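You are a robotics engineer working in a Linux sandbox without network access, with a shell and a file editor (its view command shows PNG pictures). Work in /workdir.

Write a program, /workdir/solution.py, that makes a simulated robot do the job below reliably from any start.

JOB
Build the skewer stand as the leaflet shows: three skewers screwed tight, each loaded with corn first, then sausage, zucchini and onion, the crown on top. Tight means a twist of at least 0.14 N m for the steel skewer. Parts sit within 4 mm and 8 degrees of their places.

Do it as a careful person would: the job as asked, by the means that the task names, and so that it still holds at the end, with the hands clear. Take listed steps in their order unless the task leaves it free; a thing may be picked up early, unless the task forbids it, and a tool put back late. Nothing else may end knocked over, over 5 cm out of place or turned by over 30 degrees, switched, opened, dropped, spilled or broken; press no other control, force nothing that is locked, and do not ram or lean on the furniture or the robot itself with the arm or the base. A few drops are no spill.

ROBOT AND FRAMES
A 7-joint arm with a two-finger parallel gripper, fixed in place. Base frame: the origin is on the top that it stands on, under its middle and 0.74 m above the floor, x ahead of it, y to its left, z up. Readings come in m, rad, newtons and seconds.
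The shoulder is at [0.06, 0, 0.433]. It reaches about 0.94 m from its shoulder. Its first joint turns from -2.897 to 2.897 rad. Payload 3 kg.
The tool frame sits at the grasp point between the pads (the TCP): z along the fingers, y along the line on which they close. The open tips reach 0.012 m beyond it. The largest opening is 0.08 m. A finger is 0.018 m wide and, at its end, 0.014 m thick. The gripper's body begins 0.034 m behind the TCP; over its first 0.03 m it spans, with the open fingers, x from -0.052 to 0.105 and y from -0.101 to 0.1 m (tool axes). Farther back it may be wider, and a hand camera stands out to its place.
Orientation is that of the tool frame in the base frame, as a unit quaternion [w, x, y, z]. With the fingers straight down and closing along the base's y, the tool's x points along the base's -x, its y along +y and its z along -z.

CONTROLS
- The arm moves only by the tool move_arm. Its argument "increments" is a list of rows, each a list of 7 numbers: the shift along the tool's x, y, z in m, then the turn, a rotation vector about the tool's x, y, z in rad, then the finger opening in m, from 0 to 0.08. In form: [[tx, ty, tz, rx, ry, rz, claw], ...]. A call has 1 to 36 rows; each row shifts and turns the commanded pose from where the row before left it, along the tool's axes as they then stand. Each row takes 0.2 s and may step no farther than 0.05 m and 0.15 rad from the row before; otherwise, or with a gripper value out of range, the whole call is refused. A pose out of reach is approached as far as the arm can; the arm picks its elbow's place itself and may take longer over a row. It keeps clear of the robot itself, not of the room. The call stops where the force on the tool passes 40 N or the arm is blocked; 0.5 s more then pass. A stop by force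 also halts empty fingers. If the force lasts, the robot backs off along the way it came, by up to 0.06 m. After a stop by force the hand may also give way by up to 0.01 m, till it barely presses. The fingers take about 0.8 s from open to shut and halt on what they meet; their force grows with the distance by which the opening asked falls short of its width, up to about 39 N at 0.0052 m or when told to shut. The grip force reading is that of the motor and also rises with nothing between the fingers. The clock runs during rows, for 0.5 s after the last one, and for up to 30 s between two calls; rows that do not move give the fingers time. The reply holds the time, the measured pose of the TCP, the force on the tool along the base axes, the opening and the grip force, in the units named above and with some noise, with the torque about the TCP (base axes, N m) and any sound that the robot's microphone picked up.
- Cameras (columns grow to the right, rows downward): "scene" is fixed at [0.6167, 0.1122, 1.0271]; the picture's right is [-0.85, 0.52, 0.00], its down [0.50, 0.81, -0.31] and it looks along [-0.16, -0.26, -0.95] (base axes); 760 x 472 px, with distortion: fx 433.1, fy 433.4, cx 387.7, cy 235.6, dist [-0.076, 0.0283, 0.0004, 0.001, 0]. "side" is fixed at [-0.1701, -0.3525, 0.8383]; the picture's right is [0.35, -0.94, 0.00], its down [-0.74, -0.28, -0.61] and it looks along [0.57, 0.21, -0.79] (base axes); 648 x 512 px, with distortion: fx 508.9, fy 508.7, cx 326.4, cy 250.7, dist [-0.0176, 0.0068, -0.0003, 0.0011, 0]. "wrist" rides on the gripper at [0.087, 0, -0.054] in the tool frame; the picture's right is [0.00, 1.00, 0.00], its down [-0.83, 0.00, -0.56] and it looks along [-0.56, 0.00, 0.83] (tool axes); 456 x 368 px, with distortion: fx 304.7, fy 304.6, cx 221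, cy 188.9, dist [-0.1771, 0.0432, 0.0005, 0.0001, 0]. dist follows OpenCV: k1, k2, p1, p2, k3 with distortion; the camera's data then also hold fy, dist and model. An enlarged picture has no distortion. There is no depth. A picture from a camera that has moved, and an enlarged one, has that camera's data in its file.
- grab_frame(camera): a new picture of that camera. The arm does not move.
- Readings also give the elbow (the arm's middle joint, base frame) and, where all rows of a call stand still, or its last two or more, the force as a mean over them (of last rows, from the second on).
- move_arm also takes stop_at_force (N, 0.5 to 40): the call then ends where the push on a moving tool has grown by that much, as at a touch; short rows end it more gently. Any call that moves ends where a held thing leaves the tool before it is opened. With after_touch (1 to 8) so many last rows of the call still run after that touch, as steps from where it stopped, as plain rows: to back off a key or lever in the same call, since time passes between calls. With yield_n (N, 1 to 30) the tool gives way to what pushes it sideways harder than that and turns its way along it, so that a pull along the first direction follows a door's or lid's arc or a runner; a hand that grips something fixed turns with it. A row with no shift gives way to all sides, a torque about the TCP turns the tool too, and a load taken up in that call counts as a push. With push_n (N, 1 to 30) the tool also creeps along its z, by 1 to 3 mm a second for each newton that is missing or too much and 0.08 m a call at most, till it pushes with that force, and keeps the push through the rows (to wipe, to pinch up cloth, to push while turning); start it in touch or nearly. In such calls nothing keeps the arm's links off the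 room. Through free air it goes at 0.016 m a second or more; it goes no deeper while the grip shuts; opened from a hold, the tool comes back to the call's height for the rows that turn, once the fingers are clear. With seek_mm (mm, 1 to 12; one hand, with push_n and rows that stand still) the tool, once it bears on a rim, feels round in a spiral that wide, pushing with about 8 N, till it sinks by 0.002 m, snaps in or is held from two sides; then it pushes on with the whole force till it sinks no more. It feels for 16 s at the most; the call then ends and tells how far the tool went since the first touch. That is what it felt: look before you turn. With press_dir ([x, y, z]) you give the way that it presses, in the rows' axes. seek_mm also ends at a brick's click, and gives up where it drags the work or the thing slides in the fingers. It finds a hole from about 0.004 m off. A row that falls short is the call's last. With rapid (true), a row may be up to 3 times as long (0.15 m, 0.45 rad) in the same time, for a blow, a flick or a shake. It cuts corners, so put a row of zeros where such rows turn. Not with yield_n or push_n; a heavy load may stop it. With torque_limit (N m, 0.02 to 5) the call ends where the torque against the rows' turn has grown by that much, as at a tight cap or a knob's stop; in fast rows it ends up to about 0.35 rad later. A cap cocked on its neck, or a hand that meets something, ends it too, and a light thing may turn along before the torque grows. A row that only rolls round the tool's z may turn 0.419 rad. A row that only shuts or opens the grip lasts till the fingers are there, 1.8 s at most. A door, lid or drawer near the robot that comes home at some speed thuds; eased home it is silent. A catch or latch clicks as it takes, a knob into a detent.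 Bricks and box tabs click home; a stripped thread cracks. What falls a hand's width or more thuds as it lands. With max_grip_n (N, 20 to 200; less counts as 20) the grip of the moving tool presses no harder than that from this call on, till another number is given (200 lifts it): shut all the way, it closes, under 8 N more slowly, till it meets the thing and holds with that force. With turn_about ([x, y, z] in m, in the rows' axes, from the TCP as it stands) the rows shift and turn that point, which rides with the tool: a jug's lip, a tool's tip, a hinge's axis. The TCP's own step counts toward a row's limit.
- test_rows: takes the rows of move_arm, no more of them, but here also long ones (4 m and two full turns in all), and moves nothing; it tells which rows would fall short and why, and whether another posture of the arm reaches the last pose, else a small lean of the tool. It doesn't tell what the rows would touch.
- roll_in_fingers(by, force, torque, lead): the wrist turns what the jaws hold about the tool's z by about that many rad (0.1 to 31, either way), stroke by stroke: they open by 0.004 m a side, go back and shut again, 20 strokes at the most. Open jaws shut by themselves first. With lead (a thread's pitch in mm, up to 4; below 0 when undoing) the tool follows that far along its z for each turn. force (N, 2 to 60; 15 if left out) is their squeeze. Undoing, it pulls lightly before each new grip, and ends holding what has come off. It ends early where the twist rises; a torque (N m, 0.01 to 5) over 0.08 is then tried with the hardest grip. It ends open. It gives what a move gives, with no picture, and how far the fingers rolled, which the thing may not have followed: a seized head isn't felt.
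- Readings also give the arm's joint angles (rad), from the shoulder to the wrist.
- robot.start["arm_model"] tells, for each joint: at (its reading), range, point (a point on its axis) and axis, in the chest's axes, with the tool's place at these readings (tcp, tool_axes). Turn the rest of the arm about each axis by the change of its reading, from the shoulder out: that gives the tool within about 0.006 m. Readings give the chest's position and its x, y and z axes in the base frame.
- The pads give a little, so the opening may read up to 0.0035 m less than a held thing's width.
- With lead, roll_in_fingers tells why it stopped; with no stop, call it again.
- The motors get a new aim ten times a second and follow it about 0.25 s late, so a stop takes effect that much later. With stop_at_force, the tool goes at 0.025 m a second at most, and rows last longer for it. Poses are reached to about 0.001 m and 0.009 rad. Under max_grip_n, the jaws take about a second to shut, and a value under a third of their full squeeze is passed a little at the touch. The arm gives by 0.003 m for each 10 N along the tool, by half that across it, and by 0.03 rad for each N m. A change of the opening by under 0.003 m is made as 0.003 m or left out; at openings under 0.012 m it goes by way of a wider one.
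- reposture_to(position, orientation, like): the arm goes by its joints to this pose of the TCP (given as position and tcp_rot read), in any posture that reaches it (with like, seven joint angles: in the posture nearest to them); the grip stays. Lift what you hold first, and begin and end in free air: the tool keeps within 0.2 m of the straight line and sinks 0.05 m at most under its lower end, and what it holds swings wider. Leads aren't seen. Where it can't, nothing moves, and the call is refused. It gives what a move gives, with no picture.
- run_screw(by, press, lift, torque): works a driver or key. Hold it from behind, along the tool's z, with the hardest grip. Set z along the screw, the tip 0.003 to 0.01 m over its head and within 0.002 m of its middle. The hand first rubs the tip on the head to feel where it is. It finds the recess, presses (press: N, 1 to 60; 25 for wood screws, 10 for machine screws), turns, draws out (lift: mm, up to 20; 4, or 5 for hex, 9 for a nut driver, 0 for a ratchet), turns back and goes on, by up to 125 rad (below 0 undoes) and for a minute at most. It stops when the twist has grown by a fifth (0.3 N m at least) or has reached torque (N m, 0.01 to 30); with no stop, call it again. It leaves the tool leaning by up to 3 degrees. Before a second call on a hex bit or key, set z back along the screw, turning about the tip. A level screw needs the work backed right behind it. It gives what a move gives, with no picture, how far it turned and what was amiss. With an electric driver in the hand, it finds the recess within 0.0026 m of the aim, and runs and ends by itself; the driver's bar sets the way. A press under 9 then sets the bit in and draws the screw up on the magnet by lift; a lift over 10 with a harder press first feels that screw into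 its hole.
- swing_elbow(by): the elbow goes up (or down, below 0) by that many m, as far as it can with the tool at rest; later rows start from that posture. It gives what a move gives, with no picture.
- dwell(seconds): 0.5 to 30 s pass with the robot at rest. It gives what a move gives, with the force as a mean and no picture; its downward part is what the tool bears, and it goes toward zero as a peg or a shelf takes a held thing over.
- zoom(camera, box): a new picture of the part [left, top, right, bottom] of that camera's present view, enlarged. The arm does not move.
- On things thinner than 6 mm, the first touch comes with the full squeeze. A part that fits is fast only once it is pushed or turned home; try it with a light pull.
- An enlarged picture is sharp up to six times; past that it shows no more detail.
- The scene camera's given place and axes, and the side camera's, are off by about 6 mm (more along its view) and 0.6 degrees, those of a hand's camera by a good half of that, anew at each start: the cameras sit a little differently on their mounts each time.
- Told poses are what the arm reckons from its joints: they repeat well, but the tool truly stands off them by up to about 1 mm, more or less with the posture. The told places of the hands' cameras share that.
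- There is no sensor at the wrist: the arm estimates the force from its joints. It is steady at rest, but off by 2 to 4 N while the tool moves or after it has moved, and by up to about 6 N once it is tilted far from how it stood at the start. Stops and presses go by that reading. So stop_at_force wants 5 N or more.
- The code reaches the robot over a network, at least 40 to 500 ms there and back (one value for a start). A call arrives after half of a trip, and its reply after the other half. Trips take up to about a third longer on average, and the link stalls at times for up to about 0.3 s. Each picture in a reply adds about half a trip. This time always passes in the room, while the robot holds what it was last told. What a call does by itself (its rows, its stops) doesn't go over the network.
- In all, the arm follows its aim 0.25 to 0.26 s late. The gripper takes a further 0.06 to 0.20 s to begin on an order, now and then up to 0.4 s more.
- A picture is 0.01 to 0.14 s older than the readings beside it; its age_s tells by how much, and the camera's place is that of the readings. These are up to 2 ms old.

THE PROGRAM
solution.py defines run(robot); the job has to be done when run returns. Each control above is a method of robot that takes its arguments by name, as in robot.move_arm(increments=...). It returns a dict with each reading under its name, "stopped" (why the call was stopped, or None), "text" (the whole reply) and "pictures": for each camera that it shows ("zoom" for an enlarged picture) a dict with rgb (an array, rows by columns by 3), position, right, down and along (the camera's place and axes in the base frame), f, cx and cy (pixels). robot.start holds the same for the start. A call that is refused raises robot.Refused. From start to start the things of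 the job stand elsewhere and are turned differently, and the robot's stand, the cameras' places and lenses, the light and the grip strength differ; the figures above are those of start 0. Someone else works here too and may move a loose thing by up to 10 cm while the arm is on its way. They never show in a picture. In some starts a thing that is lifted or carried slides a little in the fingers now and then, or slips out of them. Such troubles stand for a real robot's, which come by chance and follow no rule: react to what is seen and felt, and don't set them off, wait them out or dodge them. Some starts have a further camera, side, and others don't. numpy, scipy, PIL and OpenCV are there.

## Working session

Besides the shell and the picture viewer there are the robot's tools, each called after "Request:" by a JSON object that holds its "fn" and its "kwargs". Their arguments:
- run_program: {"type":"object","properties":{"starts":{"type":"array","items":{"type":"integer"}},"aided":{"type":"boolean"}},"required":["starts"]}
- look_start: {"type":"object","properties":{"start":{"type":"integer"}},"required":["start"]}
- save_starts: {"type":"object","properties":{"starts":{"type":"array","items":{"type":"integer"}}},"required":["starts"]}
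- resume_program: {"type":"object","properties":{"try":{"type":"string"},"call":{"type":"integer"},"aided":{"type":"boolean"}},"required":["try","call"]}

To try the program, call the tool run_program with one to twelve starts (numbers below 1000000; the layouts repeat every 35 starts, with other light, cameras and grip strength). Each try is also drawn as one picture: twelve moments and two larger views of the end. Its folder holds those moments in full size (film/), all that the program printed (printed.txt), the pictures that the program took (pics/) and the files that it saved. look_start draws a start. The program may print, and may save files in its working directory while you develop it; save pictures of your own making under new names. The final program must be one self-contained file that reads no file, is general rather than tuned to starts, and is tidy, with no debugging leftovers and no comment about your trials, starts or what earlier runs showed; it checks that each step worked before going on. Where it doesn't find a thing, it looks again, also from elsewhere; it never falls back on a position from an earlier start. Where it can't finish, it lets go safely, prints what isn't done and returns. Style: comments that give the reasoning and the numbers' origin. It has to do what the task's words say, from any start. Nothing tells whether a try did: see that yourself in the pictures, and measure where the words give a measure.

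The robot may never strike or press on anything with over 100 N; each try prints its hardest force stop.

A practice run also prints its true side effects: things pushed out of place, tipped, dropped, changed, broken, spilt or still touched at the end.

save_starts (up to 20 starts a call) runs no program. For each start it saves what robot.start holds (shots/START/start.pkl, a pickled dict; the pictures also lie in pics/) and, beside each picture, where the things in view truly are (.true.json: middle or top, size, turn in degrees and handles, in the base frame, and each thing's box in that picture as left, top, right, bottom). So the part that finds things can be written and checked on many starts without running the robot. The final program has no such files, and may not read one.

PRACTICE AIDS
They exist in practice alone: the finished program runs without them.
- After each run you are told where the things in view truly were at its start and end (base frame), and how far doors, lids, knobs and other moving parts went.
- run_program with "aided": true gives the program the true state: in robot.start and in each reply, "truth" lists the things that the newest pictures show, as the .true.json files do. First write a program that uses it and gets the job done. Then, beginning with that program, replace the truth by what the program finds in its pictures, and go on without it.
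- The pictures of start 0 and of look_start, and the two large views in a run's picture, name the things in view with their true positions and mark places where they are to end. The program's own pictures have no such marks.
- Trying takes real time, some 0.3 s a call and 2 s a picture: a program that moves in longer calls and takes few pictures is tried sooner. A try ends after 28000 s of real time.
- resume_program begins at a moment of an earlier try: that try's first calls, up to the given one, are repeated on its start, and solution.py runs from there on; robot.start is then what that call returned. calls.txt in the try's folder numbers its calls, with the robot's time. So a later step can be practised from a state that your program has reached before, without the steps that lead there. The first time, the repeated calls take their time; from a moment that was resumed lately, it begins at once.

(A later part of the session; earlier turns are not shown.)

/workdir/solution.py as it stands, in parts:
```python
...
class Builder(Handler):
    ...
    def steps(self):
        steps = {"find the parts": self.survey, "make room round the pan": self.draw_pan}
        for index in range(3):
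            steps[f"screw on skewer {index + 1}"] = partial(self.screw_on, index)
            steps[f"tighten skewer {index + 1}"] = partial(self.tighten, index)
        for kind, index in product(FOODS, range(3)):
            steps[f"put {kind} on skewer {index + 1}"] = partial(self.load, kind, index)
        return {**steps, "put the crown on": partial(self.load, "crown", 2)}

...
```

```bash
cd /workdir; for r in 046_start35 058_start51 059_start97 064_start100; do echo "== $r"; grep -n "max_grip_n\|^GRIPS\|FULL_GRIP\b.*=" runs/$r/solution.py | cut -c1-170; done; ls runs | cut -d_ -f1 | uniq -c | awk '$1>3{printf "%s:%s ",$2,$1}'; echo; for r in 043 046 058 059 064 069 070 071; do echo -n "$r: "; cat runs/${r}_*/printed.txt | grep -i "slid\|slipped\|left the tool" | sed -e 's/Try . to //; s/ [123] failed.*\(slid\|slipped\|left\).*/ \1/; s/ on skewer//' | sort | uniq -c | tr -s ' \n' ' '; echo; done
```

```text
== 046_start35
969:GRIPS = {"skewer": (0.136, 2 * ROD_RADIUS), "crown": (0.025, 2 * KNOB_RADIUS),
1637:        self.arm.grip(0.0, max_grip_n=20 if part.kind in FOODS else 200)  # food gets the gentlest grip
1831:        self.arm.grip(0.0, max_grip_n=200)
1991:_wrap(Arm,'grip',lambda a,o,x,**k:k.get('max_grip_n')==200 and not hasattr(a,'_g') and (setattr(a,'_g',1),_say(a.robot,'GRIP',a.reading['grip_force'])))
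== 058_start51
973:GRIPS = {"skewer": (0.136, 2 * ROD_RADIUS), "crown": (0.025, 2 * KNOB_RADIUS),
1640:        self.arm.grip(0.0, max_grip_n=20 if part.kind in FOODS else 200)  # food gets the gentlest grip
1837:        self.arm.grip(0.0, max_grip_n=WRENCH_GRIP)
1998:_wrap(Arm,'grip',lambda a,o,x,**k:k.get('max_grip_n')==200 and not hasattr(a,'_g') and (setattr(a,'_g',1),_say(a.robot,'GRIP',a.reading['grip_force'])))
== 059_start97
987:GRIPS = {"skewer": (0.136, 2 * ROD_RADIUS), "crown": (0.025, 2 * KNOB_RADIUS),
1679:        self.arm.grip(0.0, max_grip_n=20 if part.kind in FOODS else 200)  # food gets the gentlest grip
1890:        self.arm.grip(0.0, max_grip_n=WRENCH_GRIP)
== 064_start100
1024:GRIPS = {"skewer": (0.136, 2 * ROD_RADIUS), "crown": (0.025, 2 * KNOB_RADIUS),
1668:FOOD_GRIP, FULL_GRIP = 20, 200  # N; the gentlest that the robot offers, and no limit
1760:        self.arm.grip(0.0, max_grip_n=FOOD_GRIP if part.kind in FOODS else FULL_GRIP)
1826:            self.arm.grip(0.0, max_grip_n=FOOD_GRIP)
1979:        self.arm.grip(0.0, max_grip_n=WRENCH_GRIP)
013:4 014:12 016:5 020:4 022:8 023:4 027:8 029:8 036:8 043:8 046:12 057:6 058:12 059:12 064:12 069:8 070:8 071:8 
043:  1 Skewer 3 was turned till the pads slipped, but felt like 0.10 N m only. 1 Skewer 3 was turned till the pads slipped, but felt like 0.11 N m only. 1 put corn left 1 put zucchini slid 1 screw left 
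046:  1 Skewer 1 was turned till the pads slipped, but felt like 0.09 N m only. 1 Skewer 1 was turned till the pads slipped, but felt like 0.12 N m only. 2 put onion left 1 put the crown on failed: the crown has slid in the fingers 
058:  2 put corn left 1 put onion slid 1 put sausage left 1 put the crown on failed: stopped in row 5: the held thing left the tool; the commanded pose is now the measured one 
059:  1 put onion left 1 put onion slid 1 put sausage slid 1 put the crown on failed: stopped in row 5: the held thing left the tool; the commanded pose is now the measured one 2 put zucchini left 1 screw left 
064:  2 put onion left 1 put onion slid 7 screw left 
069:  4 screw left 1 screw slid 
070:  6 screw left 
071:  1 put corn left 1 put onion left 1 put onion slid 2 put zucchini left 5 screw left 
```

```bash
cd /workdir && ls && wc -l src/*.py && cat src/h_plan.py
```

```text
dev
pics
runs
shots
solution.py
src
src_022
src_027
src_035
src_046
src_058
src_059
src_064x
src_069
start0
trace.txt
    90 src/a_base.py
   105 src/b_view.py
    86 src/c_room.py
   133 src/d_fit.py
   192 src/e_spot.py
    55 src/e_tshapes.py
   236 src/f_world.py
   143 src/g_arm.py
   399 src/h_plan.py
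   291 src/i_scout.py
   220 src/j_hand.py
   182 src/k_job.py
  2132 total


# ---------------------------------------------------------------------------- planning

SEATED, THREAD_START = 0.014, 0.017  # underside of a skewer that is screwed home, or only set on
TIPS = SEATED + SKEWER_LENGTH
NEEDED = {"skewer": 3, **{kind: 3 for kind in FOODS}, "crown": 1}
LEVELS = dict(zip(NEEDED, np.cumsum([SEATED, FOOT_HEIGHT, *(food.height for food in FOODS.values())])))
HOVER = 0.21  # with the TCP this high, the fingers pass 0.028 over the tips
NEAR = 0.045  # the last look is taken this far before a grip
ABOVE = 0.008  # a held part is lined up this far over what it goes on
RELEASE = 0.012  # the fingers open this much wider than a part to let it go
ENOUGH, LEAST = 0.012, 0.002  # a gap that covers all errors of the plan, and the least that is tried
REGRIP = 0.008  # what it costs, weighed as lost gap, to set a part down and take it anew
# Height of the TCP over a part's underside, and the width held there. The fingertips stay
# 0.004 over the table; a skewer's tip stays 0.015 short of the hand's body.
GRIPS = {"skewer": (0.136, 2 * ROD_RADIUS), "crown": (0.025, 2 * KNOB_RADIUS),
         **{kind: (0.016, 2 * food.radius) for kind, food in FOODS.items()}}
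YAWS = np.array([pose(turn=angle * UP) for angle in np.radians(np.arange(0, 360, 7.5))])
SURE = 0.6  # belief in a part: one close look at a real one gives about this, a false one far less
# A plan's path runs from its goal back up; its work is the turn or the pull that is made there.
Plan = namedtuple("Plan", "merit gap path opening work", defaults=[None])
Route = namedtuple("Route", "gap path")


class Part:
    """A part and its pose: in the base frame, or in tool axes while it is held."""

    def __init__(self, kind, frame, belief=1.0):
        self.kind, self.pose, self.belief = kind, frame, belief
        self.seen_from = np.inf  # the distance of the look that gave the pose
        self.misses = 0  # how often the hand has come for it in vain

    @property
    def spot(self):
        return self.pose[:3, 3]


def grip_at(height, pitch):
    """The hand on a part's axis, in that part's axes."""
    return pose(height * UP) @ FINGERS_DOWN @ pose(turn=(0, pitch, 0))


def backed(tools, directions, distance):
    result = np.array(tools)
    result[..., :3, 3] += directions * distance
    return result


def ways_out(tools, aside=None):
    """Paths from these poses up to HOVER: along the fingers, straight up, outward, or aside."""
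    along, up = -tools[:, :3, 2], np.broadcast_to(UP, (len(tools), 3))
    outward = unit(UP + unit((tools[:, :3, 3] - SHOULDER) * [1, 1, 0]))
    ways = [(along, along), (along, up), (up, up), (along, outward)]
    if aside is not None:
        ways.append((unit(aside + 0.5 * up), unit(aside + 3 * up)))
    paths = []
    for first, then in ways:
        near = backed(tools, first, NEAR)
        top = backed(near, then, (HOVER - near[:, 2, 3:]).clip(0) / then[:, 2:])
        stops = [tools + (near - tools) * share for share in (0, 0.5, 1)]
        paths.append(np.stack(stops + [near + (top - near) * share for share in (0.25, 0.5, 0.75, 1)], 1))
    return np.concatenate(paths)


def descents(tools, drop):
    """Upright paths of this length that end in these poses."""
    return np.stack([backed(tools, UP, rise) for rise in np.linspace(0, drop, 2 + int(drop / 0.03))], 1)


def turn_between(tools, other):
    return Rotation.from_matrix(tools[:, :3, :3] @ other[:3, :3].T).magnitude()


def best_first(plans):
    return sorted((plan for plan in plans if plan.gap > LEAST), key=lambda plan: -plan.merit)


class Layout:
    """What is known to be where, and the ways for the hand between it."""

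    def __init__(self, room, pan=None, loose=()):
        self.room, self.pan, self.loose = room, pan, list(loose)
        self.order = (0, 1, 2)  # the studs in the order of work, in thirds of a turn from the handle's opposite
        self.stacks = [[], [], []]  # the kinds on each stud, from the bottom up; the crown counts to the last
        self.bumps = []  # tool poses at which the arm met something that no plan foresaw

    def stud(self, index, height=0.0):
        return self.pan @ pose(STUD_CIRCLE * level(np.pi + self.order[index] * TURN / 3) + height * UP)

    def home(self, kind, index):
        """Where a part belongs on the stand."""
        return self.pan @ pose(LEVELS[kind] * UP, np.pi * UP) if kind == "crown" else self.stud(index, LEVELS[kind])

    def built(self, without=None):
        """The parts on the stand, but for those on the stud of that number."""
        return [Part(kind, self.home(kind, index))
                for index, stack in enumerate(self.stacks) if index != without for kind in stack]

    def missing(self, kind):
        return NEEDED[kind] - sum(stack.count(kind) for stack in self.stacks)

    def likely(self):
        """The loose parts that are sure, and as many doubtful ones as are still missing."""
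        parts = []
        for kind in NEEDED:
            missing = self.missing(kind)
            known = sorted((part for part in self.loose if part.kind == kind), key=lambda part: -part.belief)
            parts += [part for rank, part in enumerate(known) if rank < missing or missing and part.belief >= SURE]
        return parts

    def points(self, without=None):
        """Points on everything but one loose part, or but what is on the stud of that number."""
        parts = self.likely()
        if isinstance(without, Part):  # whatever else is thought to be in its very place is a mistake
            parts = [part for part in parts if apart(part.spot, without.spot) > 0.02]
        parts += [] if self.pan is None else [Part("pan", self.pan), *self.built(without)]
        return np.vstack([np.zeros((0, 3))] + [place(part.pose, part_points(part.kind)) for part in parts])

    def gaps(self, paths, opening, held=None, without=None, joints=True):
        """The least gap along each path; -1 where the table or, if asked, the joints forbid it."""
        hand, count = hand_boxes(opening), paths.shape[1]
        free = self.room.above_table(paths[:, 0], hand)
        if joints:
            free &= Posture(paths.reshape(-1, 4, 4)).possible().reshape(-1, count).all(1)
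        gaps, points = np.where(free, AMPLE, -1.0), self.points(without)
        boxes = hand + (part_boxes(held.kind, held.pose) if held else [])
        for tools in (paths[:, :1], paths[:, 1:]):  # most paths fail at their goal already
            live = gaps > 0
            if tools[live].size:
                least = self.room.clearance(tools[live].reshape(-1, 4, 4), boxes, points).reshape(live.sum(), -1).min(1)
                gaps[live] = np.minimum(gaps[live], least)
        return gaps

    def merits(self, paths, gaps):
        """How good paths are. A gap counts in full up to ENOUGH; all else is weighed as lost gap."""
        arm, ends = Posture(paths[:, 0]), paths[:, 0]
        merit = np.minimum(gaps, ENOUGH) + 0.1 * gaps
        merit -= 0.003 * ramp(abs(wrap(arm.twist - TWIST_MIDDLE)), TWIST_PLAY - 0.5, TWIST_PLAY)
        merit -= 0.006 * (ramp(arm.span, 0.69, arm.STRETCHED) + ramp(arm.span, 0.26, 0.22))
        # A folded arm, or a wrist that is nearly straight, makes the elbow swing far aside.
        merit -= 0.003 * ramp(arm.span, 0.34, 0.22) + 0.003 * ramp(arm.wrist_bend, 0.6, 0.0)
        for bump in self.bumps:
            merit -= 0.01 * ramp(apart(ends[:, :3, 3], bump[:3, 3]), 0.1, 0.05) * ramp(turn_between(ends, bump), 0.8, 0)
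        return merit

    def ranked(self, paths, opening, cost, like, **options):
        """The best plans for these paths. Between equals, little turning from like wins."""
        gaps = self.gaps(paths, opening, **options)
        merit = self.merits(paths, gaps) - cost - 0.0003 * turn_between(paths[:, 0], like)
        return [Plan(merit[k], gaps[k], paths[k], opening) for k in np.argsort(-merit)[:6]]

    def plan_take(self, part, like, puts=None):
        """Ways to grip a part, best first; puts gives the ways to put on a part that is held so.

        The hand leans only as far as it must: for reach, or to clear a wall or the robot.
        A slice at the very end of the reach is taken a little high and short of its middle.
        """
        height, width = GRIPS[part.kind]
        opening, found = min(width + 0.018, 0.08), []
        # On the skewers the fingers must stand between the crown's arms: the camera is over one, or opposite.
        turns, yaws = (YAWS[:9:8], THIRDS) if part.kind == "crown" else (YAWS[:1], YAWS)
        for lean in (0, 0.15, 0.3, 0.45, 0.6, 0.75):
            if any(plan.merit > ENOUGH + 0.001 - 0.008 * lean for plan in found):
                break
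            spots = [(0, 0)] + ([(0, 0.004), (0.004, 0.004)] if part.kind in FOODS else [])
            for turn, pitch, (short, high) in product(turns, {lean, -min(lean, 0.45)}, spots):
                rise = 0 if part.kind == "skewer" else max(high, 0.006 * np.sin(lean))
                grip = turn @ pose((short, 0, 0)) @ grip_at(height + rise, pitch)
                cost = 0.008 * lean + 0.5 * (short + high)
                if puts:
                    later = [plan.merit for plan in puts(Part(part.kind, inverse(grip)))]
                    cost += np.clip(ENOUGH - max(later, default=-1), 0, REGRIP)
                found += self.ranked(ways_out(part.pose @ yaws @ grip), opening, cost, like, without=part)
        return best_first(found)

    def plan_pick_up(self, part, like):
        """Ways to grip a fallen part, best first; their work is its pose in the hand for setting down.

        Low over the table the hand can lean by 0.45 towards its camera and by 0.7 away. What
        is left of a slice's tilt then, up to 0.75, is less than the 0.88 at which it would fall
        back on its rim. A skewer is held higher up, where the hand can lean all the way, yet
        as near to its heavy foot as may be. Where no such grip has room, any other will do to
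        lay it down in the open first.
        """
        opening, found = GRIPS[part.kind][1] + 0.024, []
        hand, rod = hand_boxes(opening), line((0, 0, 0), SKEWER_LENGTH * UP, 0.004)
        heights = [top_of(part.kind) / 2] if part.kind in FOODS else (0.05, 0.075, 0.1, 0.13)
        for height, pitch in product(heights, np.linspace(-2.4, 2.4, 33)):
            grip = later = grip_at(height, pitch)
            if part.kind in FOODS:
                later = grip_at(0.02, np.clip(pitch, -0.45, 0.7))
            elif narrowed(np.ones(1), rod, grip[None], hand) < 0.006:
                continue
            stands = abs(pitch) < 1.85 and self.room.above_table(later[None], hand)[0]
            lever = height * np.sin(tilt(part.pose))
            cost = 0.008 * tilt(inverse(later) @ grip) + 0.002 * abs(pitch) + 0.05 * lever + REGRIP * (not stands)
            grips = part.pose @ YAWS @ grip
            grips = grips[grips[:, 2, 2] < -0.7]
            for rise in (0.002, 0.005, 0.008, 0.011, 0.014) if len(grips) else ():
                for plan in self.ranked(ways_out(backed(grips, UP, rise)), opening, cost + 0.2 * rise, like, without=part):
                    as_it_lies = inverse(plan.path[0]) @ pose(plan.path[0, :3, 3] * [1, 1, 0])
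                    found.append(plan._replace(work=inverse(later) if stands else as_it_lies))
        return best_first(found)

    def best_pull(self, part, like):
        """Of the shifts along the table that a slice can be given, the one that makes it easiest to grip."""
        def ease(shift):
            moved, trial = Part(part.kind, shifted(part.pose, shift)), copy(self)
            trial.loose = [moved if other is part else other for other in self.loose]
            plans = trial.plan_take(moved, like)
            return max([plan.merit for plan in plans], default=-1) - 0.03 * np.linalg.norm(shift)

        others, pulls = cKDTree(self.points(part)), []
        for length, angle in product((0.03, 0.06, 0.09), bearing(part.spot) + np.radians(np.arange(90, 271, 22.5))):
            rims = np.vstack([circle(FOODS[part.kind].radius, 0.005, 16, part.spot + share * length * level(angle))
                              for share in (0.4, 0.7, 1)])
            level_way = np.ptp(self.room.headroom(rims)) < 0.001
            if level_way and min(others.query(rims)[0].min(), self.room.distance(rims).min()) > 0.008:
                pulls.append(length * level(angle))
        gains = np.array([ease(pull) for pull in pulls]) - ease(np.zeros(3))
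        return next((pulls[k] for k in np.argsort(-gains) if gains[k] > 0.003 and self.plan_drag(part, pulls[k], like)), None)

    def plan_drag(self, part, pull, like):
        """Ways to pull a slice out of a nook with the corner of one fingertip in its hole, best first.

        The other finger leads, so the hand's wide body stays 0.04 farther out than for a grip.
        Rolled by 0.1 the corner dips by over 0.001, and the leading finger clears the board.
        """
        found, yaws = [], np.concatenate([YAWS @ pose(turn=k * TURN / len(YAWS) / 3 * UP) for k in range(3)])
        for side, roll, pitch in product((-1, 1), (0.1, 0.2), (-0.3, -0.2, -0.14, 0.14, 0.2, 0.3)):
            hand = pose(turn=(0, pitch, 0)) @ pose((-np.copysign(0.009, pitch), side * 0.04, 0.012)) @ FINGERS_DOWN
            strokes = np.stack([
                shifted(part.pose, share * pull) @ yaws
                @ pose((top_of(part.kind) - 0.001) * UP, (-side * np.interp(share, (0, 1 / 3), (roll, 0.1)), 0, 0)) @ hand
                for share in np.linspace(0, 1, 7)], 1)
            strokes = strokes[side * strokes[:, -1, :3, 1] @ unit(pull) > 0.5]
            after = np.concatenate([strokes, descents(strokes[:, -1], 0.1)], 1)
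            gaps = self.gaps(after.reshape(-1, 1, 4, 4), 0.08, without=part).reshape(len(after), -1).min(1)
            for k in [k for k in np.argsort(-gaps)[:12] if gaps[k] > LEAST]:
                cost = 0.008 * (roll + abs(abs(pitch) - 0.2)) + max(ENOUGH - gaps[k], 0)
                found += [plan._replace(work=inverse(strokes[k, 0]) @ strokes[k]) for plan in self.ranked(
                    ways_out(strokes[k, :1], unit(pull)), 0.08, cost, like, without=part)]
        return best_first(found)

    def adapted(self, plan, planned, part):
        """A plan to take a part, moved to the part's newest pose; None if it is no longer good there."""
        middle = GRIPS[part.kind][0] * UP
        turn = rotation_vector(part.pose @ inverse(planned))
        if part.kind != "crown":
            turn = np.cross(planned[:3, 2], part.pose[:3, 2])
        change = pose(place(part.pose, middle), turn) @ pose(-place(planned, middle))
        path = change @ plan.path
        gap = self.gaps(path[None], plan.opening, without=part)[0]
        good = gap > max(LEAST, min(plan.gap, ENOUGH) - 0.004) and np.linalg.norm(turn) < 0.1
        return plan._replace(gap=gap, path=path) if good and apart(part.spot, planned[:3, 3]) < 0.02 else None

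    def plan_put(self, held, goal, entry, like, **options):
        """Ways to lower a held part straight down to a goal, from just over the height entry."""
        tools = goal @ (THIRDS if held.kind == "crown" else YAWS) @ inverse(held.pose)
        paths = descents(tools, entry + ABOVE - goal[2, 3])
        # With the camera over the stand, the stacks would hide the pan's outline.
        inward = unit((self.pan - goal)[:3, 3] * [1, 1, 0]) * (held.kind != "crown")
        cost = 0.002 * (tools[:, :3, 0] @ inward).clip(0)
        return best_first(self.ranked(paths, GRIPS[held.kind][1] + RELEASE, cost, like, **options))

    def plan_load(self, held, index, like):
        """Ways to thread a slice on a skewer, till the tip is 0.01 short of the hand's body.

        The crown is brought right down, unless the hand has to lean too far for that.
        """
        if held.kind == "crown":
            home = self.home("crown", index)
            return self.plan_put(held, home, TIPS, like) or self.plan_put(held, shifted(home, 0.015 * UP), TIPS, like)
        depth = 0.024 + inverse(held.pose)[2, 3]
        return self.plan_put(held, self.stud(index, TIPS - depth), TIPS, like, without=index)

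    def plan_turn(self, index, grip, drop, opening, sweeps):
        """Ways to come down by drop to a grip (in a stud's axes) and turn clockwise about the stud.

        Of the sweeps given (as steps of YAWS), a longer one wins if there is room for it.
        """
        paths = descents(self.stud(index) @ YAWS[::-1] @ grip, drop)
        gaps = self.gaps(paths, opening, without=index)
        ease = self.merits(paths, gaps)
        found = []
        for sweep in sweeps:
            least_gap, least_ease = (np.min([np.roll(values, -k) for k in range(sweep + 1)], 0)
                                     for values in (gaps, ease))
            first, angle = least_ease.argmax(), sweep * TURN / len(YAWS)
            found.append(Plan(least_ease[first] + 0.003 * np.log(angle), least_gap[first], paths[first], opening, angle))
        return found

    def plan_strokes(self, index, held=None):
        """Ways to spin a skewer down by its rod, best first: one that is held, or that is on its stud."""
        if held and tilt(held.pose) < np.pi - 0.65:
            return []  # the fingers would hide its foot from the camera
        height = GRIPS["skewer"][0]
        grips = [inverse(held.pose)] if held else [grip_at(height, pitch) for pitch in (0, 0.3, 0.45, 0.6)]
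        drop = STUD_TOP + ABOVE - THREAD_START if held else HOVER - height - THREAD_START
        return best_first([one for grip in grips for one in self.plan_turn(
            index, pose(THREAD_START * UP) @ grip, drop, 0.02, range(8, 37, 4))])

    def plan_tighten(self, index):
        """Ways to grip a skewer's foot with the fingertips and turn it by 45 degrees, best first.

        The hand leans by 37 degrees, so that the rod passes 0.007 in front of its body, and
        rolls by 7 degrees, so that it passes 0.003 beside the camera's stalk. The deeper the
        pads reach down the foot, the better they hold; the tips stay 0.004 over the pan's floor.
        Rolled to the first side they hold a little better, and half the sweep is a last resort.
        """
        found = []
        for (side, side_cost), (sweep, sweep_cost) in product(((1, 0), (-1, 0.003)), ((6, 0), (3, ENOUGH))):
            rod = unit(np.array([0.75, 0.15 * side, -1]))
            turn = Rotation.align_vectors([UP, (1, 0, 0)], [rod, (1, 0, 0)], weights=[np.inf, 1])[0].as_matrix()
            plan, = self.plan_turn(index, pose((-0.004, 0, 0.031), turn), HOVER - 0.025, 0.04, [sweep])
            found.append(plan._replace(merit=plan.merit - side_cost - sweep_cost))
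        return best_first(found)

    def best_order(self, pan):
        """The merit of the hardest foot to tighten, and the order of the bare studs that makes it best.

        The skewers before stand in the way, and so may the loose ones; those nearest go on first.
        """
        done, parts = NEEDED["skewer"] - self.missing("skewer"), self.likely()
        skewers = sorted((part for part in parts if part.kind == "skewer"),
                         key=lambda part: apart(part.spot, pan[:3, 3]))

        def merit(order, index):
            trial = Layout(self.room, pan, [part for part in parts if part not in skewers[:index + 1 - done]])
            trial.order, trial.stacks = order, [["skewer"]] * index
            return max((plan.merit for plan in trial.plan_tighten(index)), default=-1)

        return max(((min(merit(order, index) for index in range(done, 3)), order)
                    for order in permutations(range(3)) if order[:done] == self.order[:done]),
                   key=lambda entry: entry[0])

    def plan_draw(self, like):
        """Ways to draw the pan 0.03 away from the leaflet by a bare stud; none unless that helps with the feet."""
        now, others = self.best_order(self.pan)[0], Layout(self.room, None, self.loose)
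        grips = np.concatenate([self.stud(index, STUD_TOP) @ YAWS @ FINGERS_DOWN for index in range(3)])
        paths = descents(grips, HOVER - STUD_TOP)
        for pull in 0.03 * level(heading(self.room.corner[:3, 0]) + np.radians([0, 45, -45])):
            if now > ENOUGH - 0.004:
                break
            outline = place(shifted(self.pan, pull), part_points("pan"))
            room = min(cKDTree(others.points()).query(outline)[0].min(), self.room.past_board(outline).min())
            if room > 0.005 and self.best_order(shifted(self.pan, pull))[0] > now + 0.003:
                free = others.gaps(backed(paths, pull, 1), 0.02) > ENOUGH
                plans = others.ranked(paths[free], 0.02, 0, like) if free.any() else []
                return best_first([plan._replace(work=pull) for plan in plans])
        return []

    def route(self, start, goal, opening, held=None):
        """Poses from one place over the table to another: the lowest arc with room to spare."""
        hang = max(0.012, GRIPS[held.kind][0]) if held else 0.012
        ends = self.gaps(np.array([[start], [goal]]), opening, held, joints=False)
        best_gap, best = -np.inf, None
        for height, (inner, outer), (most_twist, most_lean) in product(
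                (TIPS + hang + 0.025, 0.29, 0.35, 0.43), ((0, 1), (0.36, 0.6), (0.38, 0.42)),
                ((np.pi, np.pi), (TWIST_PLAY - 0.2, 0))):
            low = (-np.pi, inner, height, TWIST_MIDDLE - most_twist, -most_lean, -most_lean)
            high = (np.pi, outer, 1, TWIST_MIDDLE + most_twist, most_lean, most_lean)
            vias = [from_polar(polar(end).clip(low, high)) for end in (start, goal)]
            legs = arc(start, vias[0]), arc(*vias) + arc(vias[1], goal)
            # Wherever the hand is, it must get away: the first leg need only get no nearer to anything.
            first, rest = (self.gaps(np.array(leg)[:, None], opening, held, joints=leg is legs[1]).min() for leg in legs)
            gap, path = min(rest, first + max(0, 2 * LEAST - ends[0])), legs[0] + legs[1]
            if gap > best_gap + 0.001:
                best_gap, best = gap, path
            if gap >= max(min(0.025, *(ends - 0.001)), 2 * LEAST):
                break
        return Route(best_gap, best)

    def vantage(self, point, used):
        """A pose from which the camera sees a place well, away from the eyes used before."""
        tools = np.array([
            hand_pose(SHOULDER * [1, 1, 0] + radius * level(bearing(point) + aside) + height * UP, twist, pitch)
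            for aside, radius, height, twist, pitch in product(
                (-0.3, 0, 0.3), (0.33, 0.42, 0.51, 0.6), (0.24, 0.31), TURN / 4 * np.arange(-1, 3), (0, 0.3, 0.55))])
        # The camera's place and axis in the tool frame, from the robot's description.
        eyes, axes = tools[:, :3] @ (0.087, 0, -0.054, 1), tools[:, :3, :3] @ (-0.56, 0, 0.83)
        sight = unit(point - eyes)
        cost = np.linalg.norm(point - eyes, axis=1) + 0.8 * (1 - dot(sight, axes)[:, 0]) + 0.6 * (1 + sight[:, 2])
        cost += sum(0.2 * ramp(np.linalg.norm(eyes - eye, axis=1), 0.15, 0.0) for eye in used)
        gaps = self.gaps(tools[:, None], 0.08)
        return next((tools[k] for k in np.argsort(cost) if gaps[k] > 0.025 and self.room.in_line(eyes[k], point)), None)

    def free_places(self, kind, near):
        """Level places with room for a part and the fingers, nearest first. Steel shows only on wood."""
        places = plan_grid(SHOULDER, 0.6, 0.03, 0.0).reshape(-1, 3)
        places = places[ramp(apart(places, SHOULDER), 0.36, 0.56) % 1 > 0]
        places = places[[self.room.on_table(one, 0.1) for one in places]]
        beyond = self.room.past_board(places)
        places[beyond < 0, 2] = BOARD_HEIGHT
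        room = np.minimum(cKDTree(self.points()[:, :2]).query(places[:, :2])[0], self.room.distance(places) - 0.06)
        room = np.minimum(room, (abs(beyond) if kind in FOODS else beyond) + 0.01)
        room = np.minimum(room, apart(places, self.pan[:3, 3]) - 2 * PAN_RADIUS)  # the hand's room for the feet
        return places[np.argsort(0.05 * apart(places, near) - np.minimum(room, 0.08))]
```

```bash
cd /workdir && cat src/j_hand.py src/k_job.py
```

```text
# ---------------------------------------------------------------------------- handling parts

FOOD_GRIP, FULL_GRIP = 20, 200  # N; the gentlest that the robot offers, and no limit
# Where a part catches on a rim, it is tried again this far aside (tool axes), on two rings
# round the aim. The camera is least sure along x, so that comes first.
PECKS = [np.zeros(3), *circle(0.0011, 0, 6)[[0, 3, 1, 4, 2, 5]], *circle(0.0022, 0, 10)[[0, 5, 1, 6, 9, 4, 2, 7, 8, 3]]]


def squared(frame, height):
    """A part's pose in tool axes once the flat pads have closed on it at this height."""
    axis = unit(frame[:3, 2] * [1, 0, 1])
    turn = pose(turn=np.cross(frame[:3, 2], axis)) @ frame
    return pose(place(frame, height * UP) * [1, 0, 1] - height * axis, turn[:3, :3])


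class Handler(Scout):
    """Takes parts, watches them in the fingers, and lets them go."""

    def __init__(self, robot):
        super().__init__(robot)
        self.in_sight = None  # the held part's pose as the camera measured it last

    def first_in_reach(self, plans, what):
        for plan in plans[:4]:
            route = self.layout.route(self.arm.tool, plan.path[-1], self.arm.reading["opening"], self.held)
            if route.gap > LEAST and self.arm.reaches(route.path + list(plan.path[::-1])):
                return plan
        raise Setback(f"there is no way to {what}")

    def in_vain(self, part, plan, why):
        """Note a failed try, so that the next goes for another part or comes from another side."""
        part.misses += 1
        self.layout.bumps.append(plan.path[0])
        return Setback(f"the {part.kind} {why}")

    def reach_down(self, plans, what):
        """Put the open fingers round something, by the best of these plans. Returns that one."""
        plan = self.first_in_reach(plans, f"grip {what}")
        self.arm.opening = plan.opening
        self.travel(plan.path[-1])
        self.way_out = plan.path
        self.move(plan.path[::-1], stop_at_force=TOUCH + 2)
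        return plan

    def close_in(self, part, planner):
        """Bring the open fingers to just before a part, looking on the way. Returns the plan."""
        for _ in range(3):
            plan = self.first_in_reach(planner(), f"reach the {part.kind}")
            planned = part.pose
            self.arm.opening = 0.08
            self.travel(plan.path[-1])
            views = [self.look()]
            self.notice(views[0])
            self.watch_pan(views[0])
            if part not in self.layout.loose or part.belief < SURE:
                raise self.in_vain(part, plan, "is not where it was")
            self.locate(part, views)
            plan = self.layout.adapted(plan, planned, part)
            if plan is None:
                continue
            planned, self.way_out, self.arm.opening = part.pose, plan.path, plan.opening
            self.move(plan.path[:1:-1], rest=2)
            views.append(self.look())
            if not self.locate(part, views):
                raise self.in_vain(part, plan, "does not look as it should")
            plan = self.layout.adapted(plan, planned, part)
            if plan is not None:
                self.way_out = plan.path
                return plan
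            self.withdraw()
        raise Setback(f"the {part.kind} cannot be approached")

    def make_room(self, part):
        """Pull a slice to a better place, if it lies where the hand would hardly get round it."""
        if not part.misses and any(plan.gap > ENOUGH / 2 for plan in self.layout.plan_take(part, self.arm.tool)):
            return
        pull = self.layout.best_pull(part, self.arm.tool)
        if pull is None:
            return
        plan = self.close_in(part, lambda: self.layout.plan_drag(part, pull, self.arm.tool))
        self.move([shifted(plan.path[0], 0.005 * UP)], stop_at_force=TOUCH)
        self.arm.sink(0.009, gently=0.009)
        self.move(self.arm.tool @ plan.work[1:], push_n=TOUCH)
        part.pose, part.seen_from = shifted(part.pose, pull), np.inf
        self.way_out = descents(self.arm.tool[None], 0.1)[0]
        self.withdraw()

    def take(self, part, puts=None):
        if part.kind in FOODS:
            self.make_room(part)
        plan = self.close_in(part, lambda: self.layout.plan_take(part, self.arm.tool, puts))
        if not self.arm.follow(list(plan.path[1::-1]), stop_at_force=TOUCH):
            raise self.in_vain(part, plan, "lies where the hand meets something")
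        self.grasp(Part(part.kind, squared(inverse(self.arm.tool) @ part.pose, GRIPS[part.kind][0])))
        self.in_sight = self.measure_held(self.look(), self.held.pose, 0.002).pose
        if not self.gripping():
            self.let_go()
            raise self.in_vain(part, plan, "is not between the fingers")
        self.layout.loose.remove(part)
        self.withdraw()

    def grasp(self, held):
        self.arm.grip(0.0, max_grip_n=FOOD_GRIP if held.kind in FOODS else FULL_GRIP)
        self.held = held

    def gripping(self):
        """Whether the opening fits the held part; the pads give by up to 0.0035."""
        return -0.004 < self.arm.reading["opening"] - GRIPS[self.held.kind][1] < 0.003

    def measure_held(self, view, guess, reach):
        doubt = np.array([0.5, 0.5, 0.5, 12, 12, 12 * (self.held.kind == "crown")]) * reach
        if self.held.kind == "skewer":
            doubt[2:5] = 0
        found = fit(SHAPES[self.held.kind], view.tool @ guess, [view], doubt, reach)
        return found._replace(pose=inverse(view.tool) @ found.pose)

    def check_grip(self, view):
        """Compare the held part with how it looked when it was gripped, and follow it if it has slid."""
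        if not self.gripping():
            raise Setback(f"the {self.held.kind} has slipped")
        now = likelier(*(self.measure_held(view, self.in_sight, reach) for reach in (0.002, 0.008)))
        outline = circle(0.015, top_of(self.held.kind), 8)
        before, after = (view.pixels(place(view.tool @ frame, outline)) for frame in (self.in_sight, now.pose))
        slide = np.linalg.norm(after - before, axis=1).mean() * np.linalg.norm(place(view.tool, now.pose[:3, 3]) - view.eye) / view.focal[0]
        if now.support < (0.48 if self.held.kind in FOODS else 0.3) or slide > 0.002:  # steel shows few edges
            raise Setback(f"the {self.held.kind} has slid in the fingers")
        if slide > 0.0007:
            self.held.pose = squared(now.pose @ inverse(self.in_sight) @ self.held.pose, GRIPS[self.held.kind][0])
            self.in_sight = now.pose

    def let_go(self):
        self.arm.grip(min(GRIPS[self.held.kind][1] + RELEASE, 0.08))
        self.held = None

    def set_down(self):
        """Stand the held part on a free, level place, to take it anew. It is in doubt till it is seen there."""
        held, layout, plans = self.held, self.layout, []
        entry = HOVER - inverse(held.pose)[2, 3]
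        for where in layout.free_places(held.kind, self.arm.tool[:3, 3])[:60:2]:
            goals = pose(where) @ (YAWS[:16:4] if held.kind == "crown" else YAWS[:1])
            plans += [plan for goal in goals for plan in layout.plan_put(held, goal, entry, self.arm.tool)]
            if any(plan.gap > ENOUGH for plan in plans):
                break
        plan = self.first_in_reach(best_first(plans), f"set the {held.kind} down")
        self.travel(plan.path[-1])
        self.way_out = plan.path
        if self.arm.sink(entry - 0.012):
            self.arm.sink(0.028, gently=0.028)
        layout.loose.append(Part(held.kind, layout.room.flat(self.arm.tool @ held.pose), 0.9 * SURE))
        self.let_go()
        self.withdraw()

    def stand_up(self, fallen):
        """Pick up a part that has fallen over, or into the pan, and stand it on the table."""
        self.layout.loose = [part for part in self.layout.loose if apart(part.spot, fallen.spot) > 0.03]
        plan = self.reach_down(self.layout.plan_pick_up(fallen, self.arm.tool), f"the fallen {fallen.kind}")
        if fallen.kind == "skewer" and tilt(fallen.pose) > 0.35:
            # The camera tells the rod's height only to 0.005, so the fingertips feel their way down past it.
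            depth = apart(place(inverse(fallen.pose), self.arm.tool[:3, 3]), (0, 0)) + 0.004
            if not self.arm.sink(depth, gently=depth):
                self.move([shifted(self.arm.tool, 0.001 * UP)])
        self.grasp(Part(fallen.kind, plan.work))
        if not self.gripping():
            self.mirages.append(fallen.spot)
            raise Setback(f"the fallen {fallen.kind} is not between the fingers")
        self.move([shifted(self.arm.tool, (STUD_TOP - SEATED) * UP)])  # it may have landed on a stud
        self.withdraw()
        self.set_down()

    def find(self, kind, count, first=()):
        """Search till so many loose parts of a kind stand ready; one that is down may take two moves."""
        for _ in range(3):
            self.arm.opening = 0.08
            fallen = self.search_fallen(kind, count, first)
            if fallen is None:
                return
            self.stand_up(fallen)
            first = ()

    def lower_onto(self, plan, deep_enough):
        """Line the held part up by eye and lower it along a plan, till its underside is deep enough."""
        on_pan = inverse(self.layout.pan) @ plan.path[0] @ self.held.pose
        drop = plan.path[-1, 2, 3] - plan.path[0, 2, 3]
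        self.travel(plan.path[-1])
        self.way_out = descents(plan.path[:1], max(drop, HOVER - plan.path[0, 2, 3]))[0]
        for aside in PECKS:
            view = self.look()
            self.check_grip(view)
            self.locate_pan(view)
            goal = self.layout.pan @ on_pan @ inverse(self.held.pose)
            goal = shifted(goal, goal[:3, :3] @ aside * [1, 1, 0])
            self.arm.steer(self.held.pose[:3, 3], place(goal, self.held.pose[:3, 3]), 4)
            self.arm.sink(self.arm.tool[2, 3] - goal[2, 3], gently=2.5 * ABOVE)
            if self.gripping() and (self.arm.tool @ self.held.pose)[2, 3] < deep_enough:
                return
            self.move([shifted(goal, (drop + 0.003) * UP), shifted(goal, drop * UP)], rest=1)
        raise Setback(f"the {self.held.kind} does not go on")

    def get_free(self):
        """Open the fingers unless they hold a loose part, and get the hand up."""
        if self.held and not self.gripping():
            self.let_go()
        elif not self.held and self.arm.reading["grip_force"] > 5:
            self.arm.grip(min(self.arm.reading["opening"] + RELEASE, 0.08))
        self.withdraw()

    def recover(self):
        """After a setback: get the hand up and empty, and find out where things are now."""
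        held, below = self.held, self.arm.tool[:3, 3] * [1, 1, 0]
        self.get_free()
        if held and not self.held:
            self.find(held.kind, self.layout.missing(held.kind), [below])
        elif self.surveyed and not held:
            self.notice(self.look())
        if self.surveyed:
            self.follow_pan()
        if self.held:
            self.set_down()


# ---------------------------------------------------------------------------- the job

TRIES = 8  # for each part
LEAD = 0.001  # the thread's pitch
# A skewer is seated after three turns, and it follows the fingers to within 4 %. Much more
# would do harm: a seated rod rolls between the pads and drags the pan along.
SPIN = 3.18 * TURN
TIGHT = 0.14  # N m, as the job asks
WRENCH_GRIP = 30  # N; on a foot that gives about 0.3 N m, and more would twist the pan round
STROKES = (1, 1, 1, 5 / 6, 4 / 6, 3 / 6)  # on a foot, as shares of the longest


class Builder(Handler):
    """The leaflet's steps. Each can be begun again after a setback."""

    def __init__(self, robot):
        super().__init__(robot)
        self.to_spin = 0.0  # how far the newest skewer has yet to be turned by its rod

    def steps(self):
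        steps = {"find the parts": self.survey, "make room round the pan": self.draw_pan}
        for index in range(3):
            steps[f"screw on skewer {index + 1}"] = partial(self.screw_on, index)
            steps[f"tighten skewer {index + 1}"] = partial(self.tighten, index)
        for kind, index in product(FOODS, range(3)):
            steps[f"put {kind} on skewer {index + 1}"] = partial(self.load, kind, index)
        return {**steps, "put the crown on": partial(self.load, "crown", 2)}

    def persist(self, name, step, recover):
        """Do a step, recovering and trying again after each setback; returns whether it is done."""
        for attempt in range(TRIES):
            try:
                if attempt:
                    recover()
                step()
                return True
            except (Setback, self.robot.Refused) as why:
                print(f"Try {attempt + 1} to {name} failed: {why}")
        return False

    def fetch(self, kind, puts):
        """Take the part of this kind that is surest and, of equals, most in the way: nearest to the pan."""
        self.unwind()
        self.find(kind, 1)
        parts = [part for part in self.layout.loose if part.kind == kind]
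        if not parts:
            raise Setback(f"no {kind} is to be seen")
        middle = self.layout.pan[:3, 3]
        self.take(min(parts, key=lambda part: apart(part.spot, middle) - 2 * part.belief + 0.3 * part.misses), puts)

    def draw_pan(self):
        """Draw the pan forward a little if it stands so near the leaflet that a foot could not be turned."""
        plans = self.layout.plan_draw(self.arm.tool)
        if plans:
            plan = self.reach_down(plans, "a stud")
            self.arm.grip(0.0)
            self.layout.pan, self.way_out = shifted(self.layout.pan, plan.work), backed(plan.path, plan.work, 1)
            self.move(self.way_out[:1], stop_at_force=3 * TOUCH)
            self.arm.grip(plan.opening)
            self.withdraw()
            self.follow_pan(moved=True)

    def turning(self, index, start, angle, step=0.13, lead=0.0):
        """Poses that turn the hand clockwise about a stud, sinking by lead for each turn."""
        stud = self.layout.stud(index)
        return [stud @ pose(-lead * part / TURN * UP, -part * UP) @ inverse(stud) @ start
                for part in np.linspace(0, angle, 2 + int(abs(angle) / step))[1:]]

    def set_on(self, index):
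        """Set a skewer on its stud. Returns the plan for turning it, with the fingers still on its rod."""
        _, self.layout.order = self.layout.best_order(self.layout.pan)
        self.fetch("skewer", lambda held: self.layout.plan_strokes(index, held))
        plan = self.first_in_reach(self.layout.plan_strokes(index, self.held), "screw the skewer on")
        down = plan._replace(path=np.array([shifted(plan.path[0], -0.004 * UP), plan.path[-1]]))
        self.lower_onto(down, (THREAD_START + STUD_TOP) / 2)
        self.held, self.to_spin = None, SPIN
        self.layout.stacks[index].append("skewer")
        return plan

    def screw_on(self, index):
        """Spin a skewer down by its rod, stroke by stroke."""
        plan = self.reach_down(self.layout.plan_strokes(index), "the rod") if self.layout.stacks[index] else self.set_on(index)
        start = self.arm.tool
        self.way_out = descents(start[None], HOVER - start[2, 3])[0]
        strokes = max(1, int(np.ceil(self.to_spin / plan.work)))
        angle = self.to_spin / strokes
        # Each stroke returns the way it went, so the fingers find the rod where they left
        # it. Only an upright hand turns quickly without straying.
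        step = 0.3 if tilt(start) > np.pi - 0.05 else 0.14
        there = [start, *self.turning(index, start, angle, step, LEAD)]
        there, back = there + there[-1:] * 2, there[::-1] + there[:1] * 2
        rows = self.arm.rows(there + back, start, [0.0] * len(there) + [plan.opening] * len(back))
        self.arm.opening = plan.opening
        for _ in range(strokes):
            if not self.arm.send(rows, rapid=True):
                raise Setback(self.arm.reading["stopped"])
            self.to_spin -= angle
        self.withdraw()

    def wrench(self, index, start, angle, opening):
        """Grip a skewer's foot, turn it, let go and turn back. Returns the twist at the stroke's end.

        The torque reading wanders by 0.1 N m with every move, but by only half that as the
        fingers open, so the twist is taken to be what drops then.
        """
        self.arm.grip(0.0, max_grip_n=WRENCH_GRIP)
        if abs(self.arm.reading["opening"] - 2 * FOOT_RADIUS) > 0.004:
            raise Setback("the skewer's foot is not between the fingers")
        there = self.turning(index, start, angle, 0.14)
        self.move(there)
        loaded = self.arm.reading["wrist_torque"][2]
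        self.arm.grip(opening)
        twist = loaded - self.arm.reading["wrist_torque"][2]
        self.move(there[-2::-1] + [start])
        return twist

    def tighten(self, index):
        """The thin rod slips before it is tight, so the last 25 degrees are turned by the foot.

        The pads bite on it only once in 30 degrees, and best in a brisk stroke. So three
        strokes sweep more than that; the others end earlier, to feel the twist in a bite.
        A low reading is a reason to tighten again, but not to leave the stand unfinished.
        """
        twist = TIGHT
        for _ in range(3):
            if twist < TIGHT / 2:  # it hardly resists, so it may not be down yet
                self.to_spin = SPIN / 2
                self.screw_on(index)
            self.unwind()
            self.follow_pan()
            if not self.layout.plan_tighten(index):
                self.take(min(self.layout.likely(), key=lambda part: apart(part.spot, self.layout.pan[:3, 3])))
                self.set_down()
            plan = self.reach_down(self.layout.plan_tighten(index), "the foot")
            start = self.arm.tool
            twists = [self.wrench(index, start, share * plan.work, plan.opening) for share in STROKES]
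            twist = np.mean(sorted(twists)[-2:])
            self.withdraw()
            self.follow_pan()
            if twist >= TIGHT + 0.03:  # the two highest of some noisy readings overstate it by so much
                return
        print(f"Skewer {index + 1} was turned till the pads slipped; the twist felt like {twist:.2f} N m.")

    def load(self, kind, index):
        layout, stack = self.layout, self.layout.stacks[index]
        if kind not in stack:
            self.fetch(kind, lambda held: layout.plan_load(held, index, self.arm.tool))
            plan = self.first_in_reach(layout.plan_load(self.held, index, self.arm.tool), f"put the {kind} on")
            self.lower_onto(plan, TIPS - 0.008)
            self.let_go()
            stack.append(kind)
            self.withdraw()
        self.arm.grip(0.08)
        if not self.in_place(Part(kind, layout.home(kind, index))):
            # It may only be hidden. It has gone astray if there is a loose one too many.
            self.find(kind, layout.missing(kind) + 1)
            if self.knows({kind: layout.missing(kind) + 1}):
                stack.remove(kind)
                raise Setback(f"the {kind} is not on the stand")
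            print(f"The {kind} went on, but could not be seen in its place.")

    def stand_clear(self):
        """Leave the hand empty and high over the table."""
        self.get_free()
        if self.held:
            self.set_down()
        if self.layout:
            angle, _, _, twist, _, _ = polar(self.arm.tool)
            self.travel(from_polar([angle, 0.4, 0.4, np.clip(twist, -0.5, 1.0), 0, 0]))


def run(robot):
    builder = Builder(robot)
    left = builder.steps()
    for name, step in list(left.items()):
        if not builder.persist(name, step, builder.recover):
            break
        del left[name]
    builder.persist("take the hand away", builder.stand_clear, builder.get_free)
    print(f"Not done: {', '.join(left)}." if left else "The stand is built.")
```

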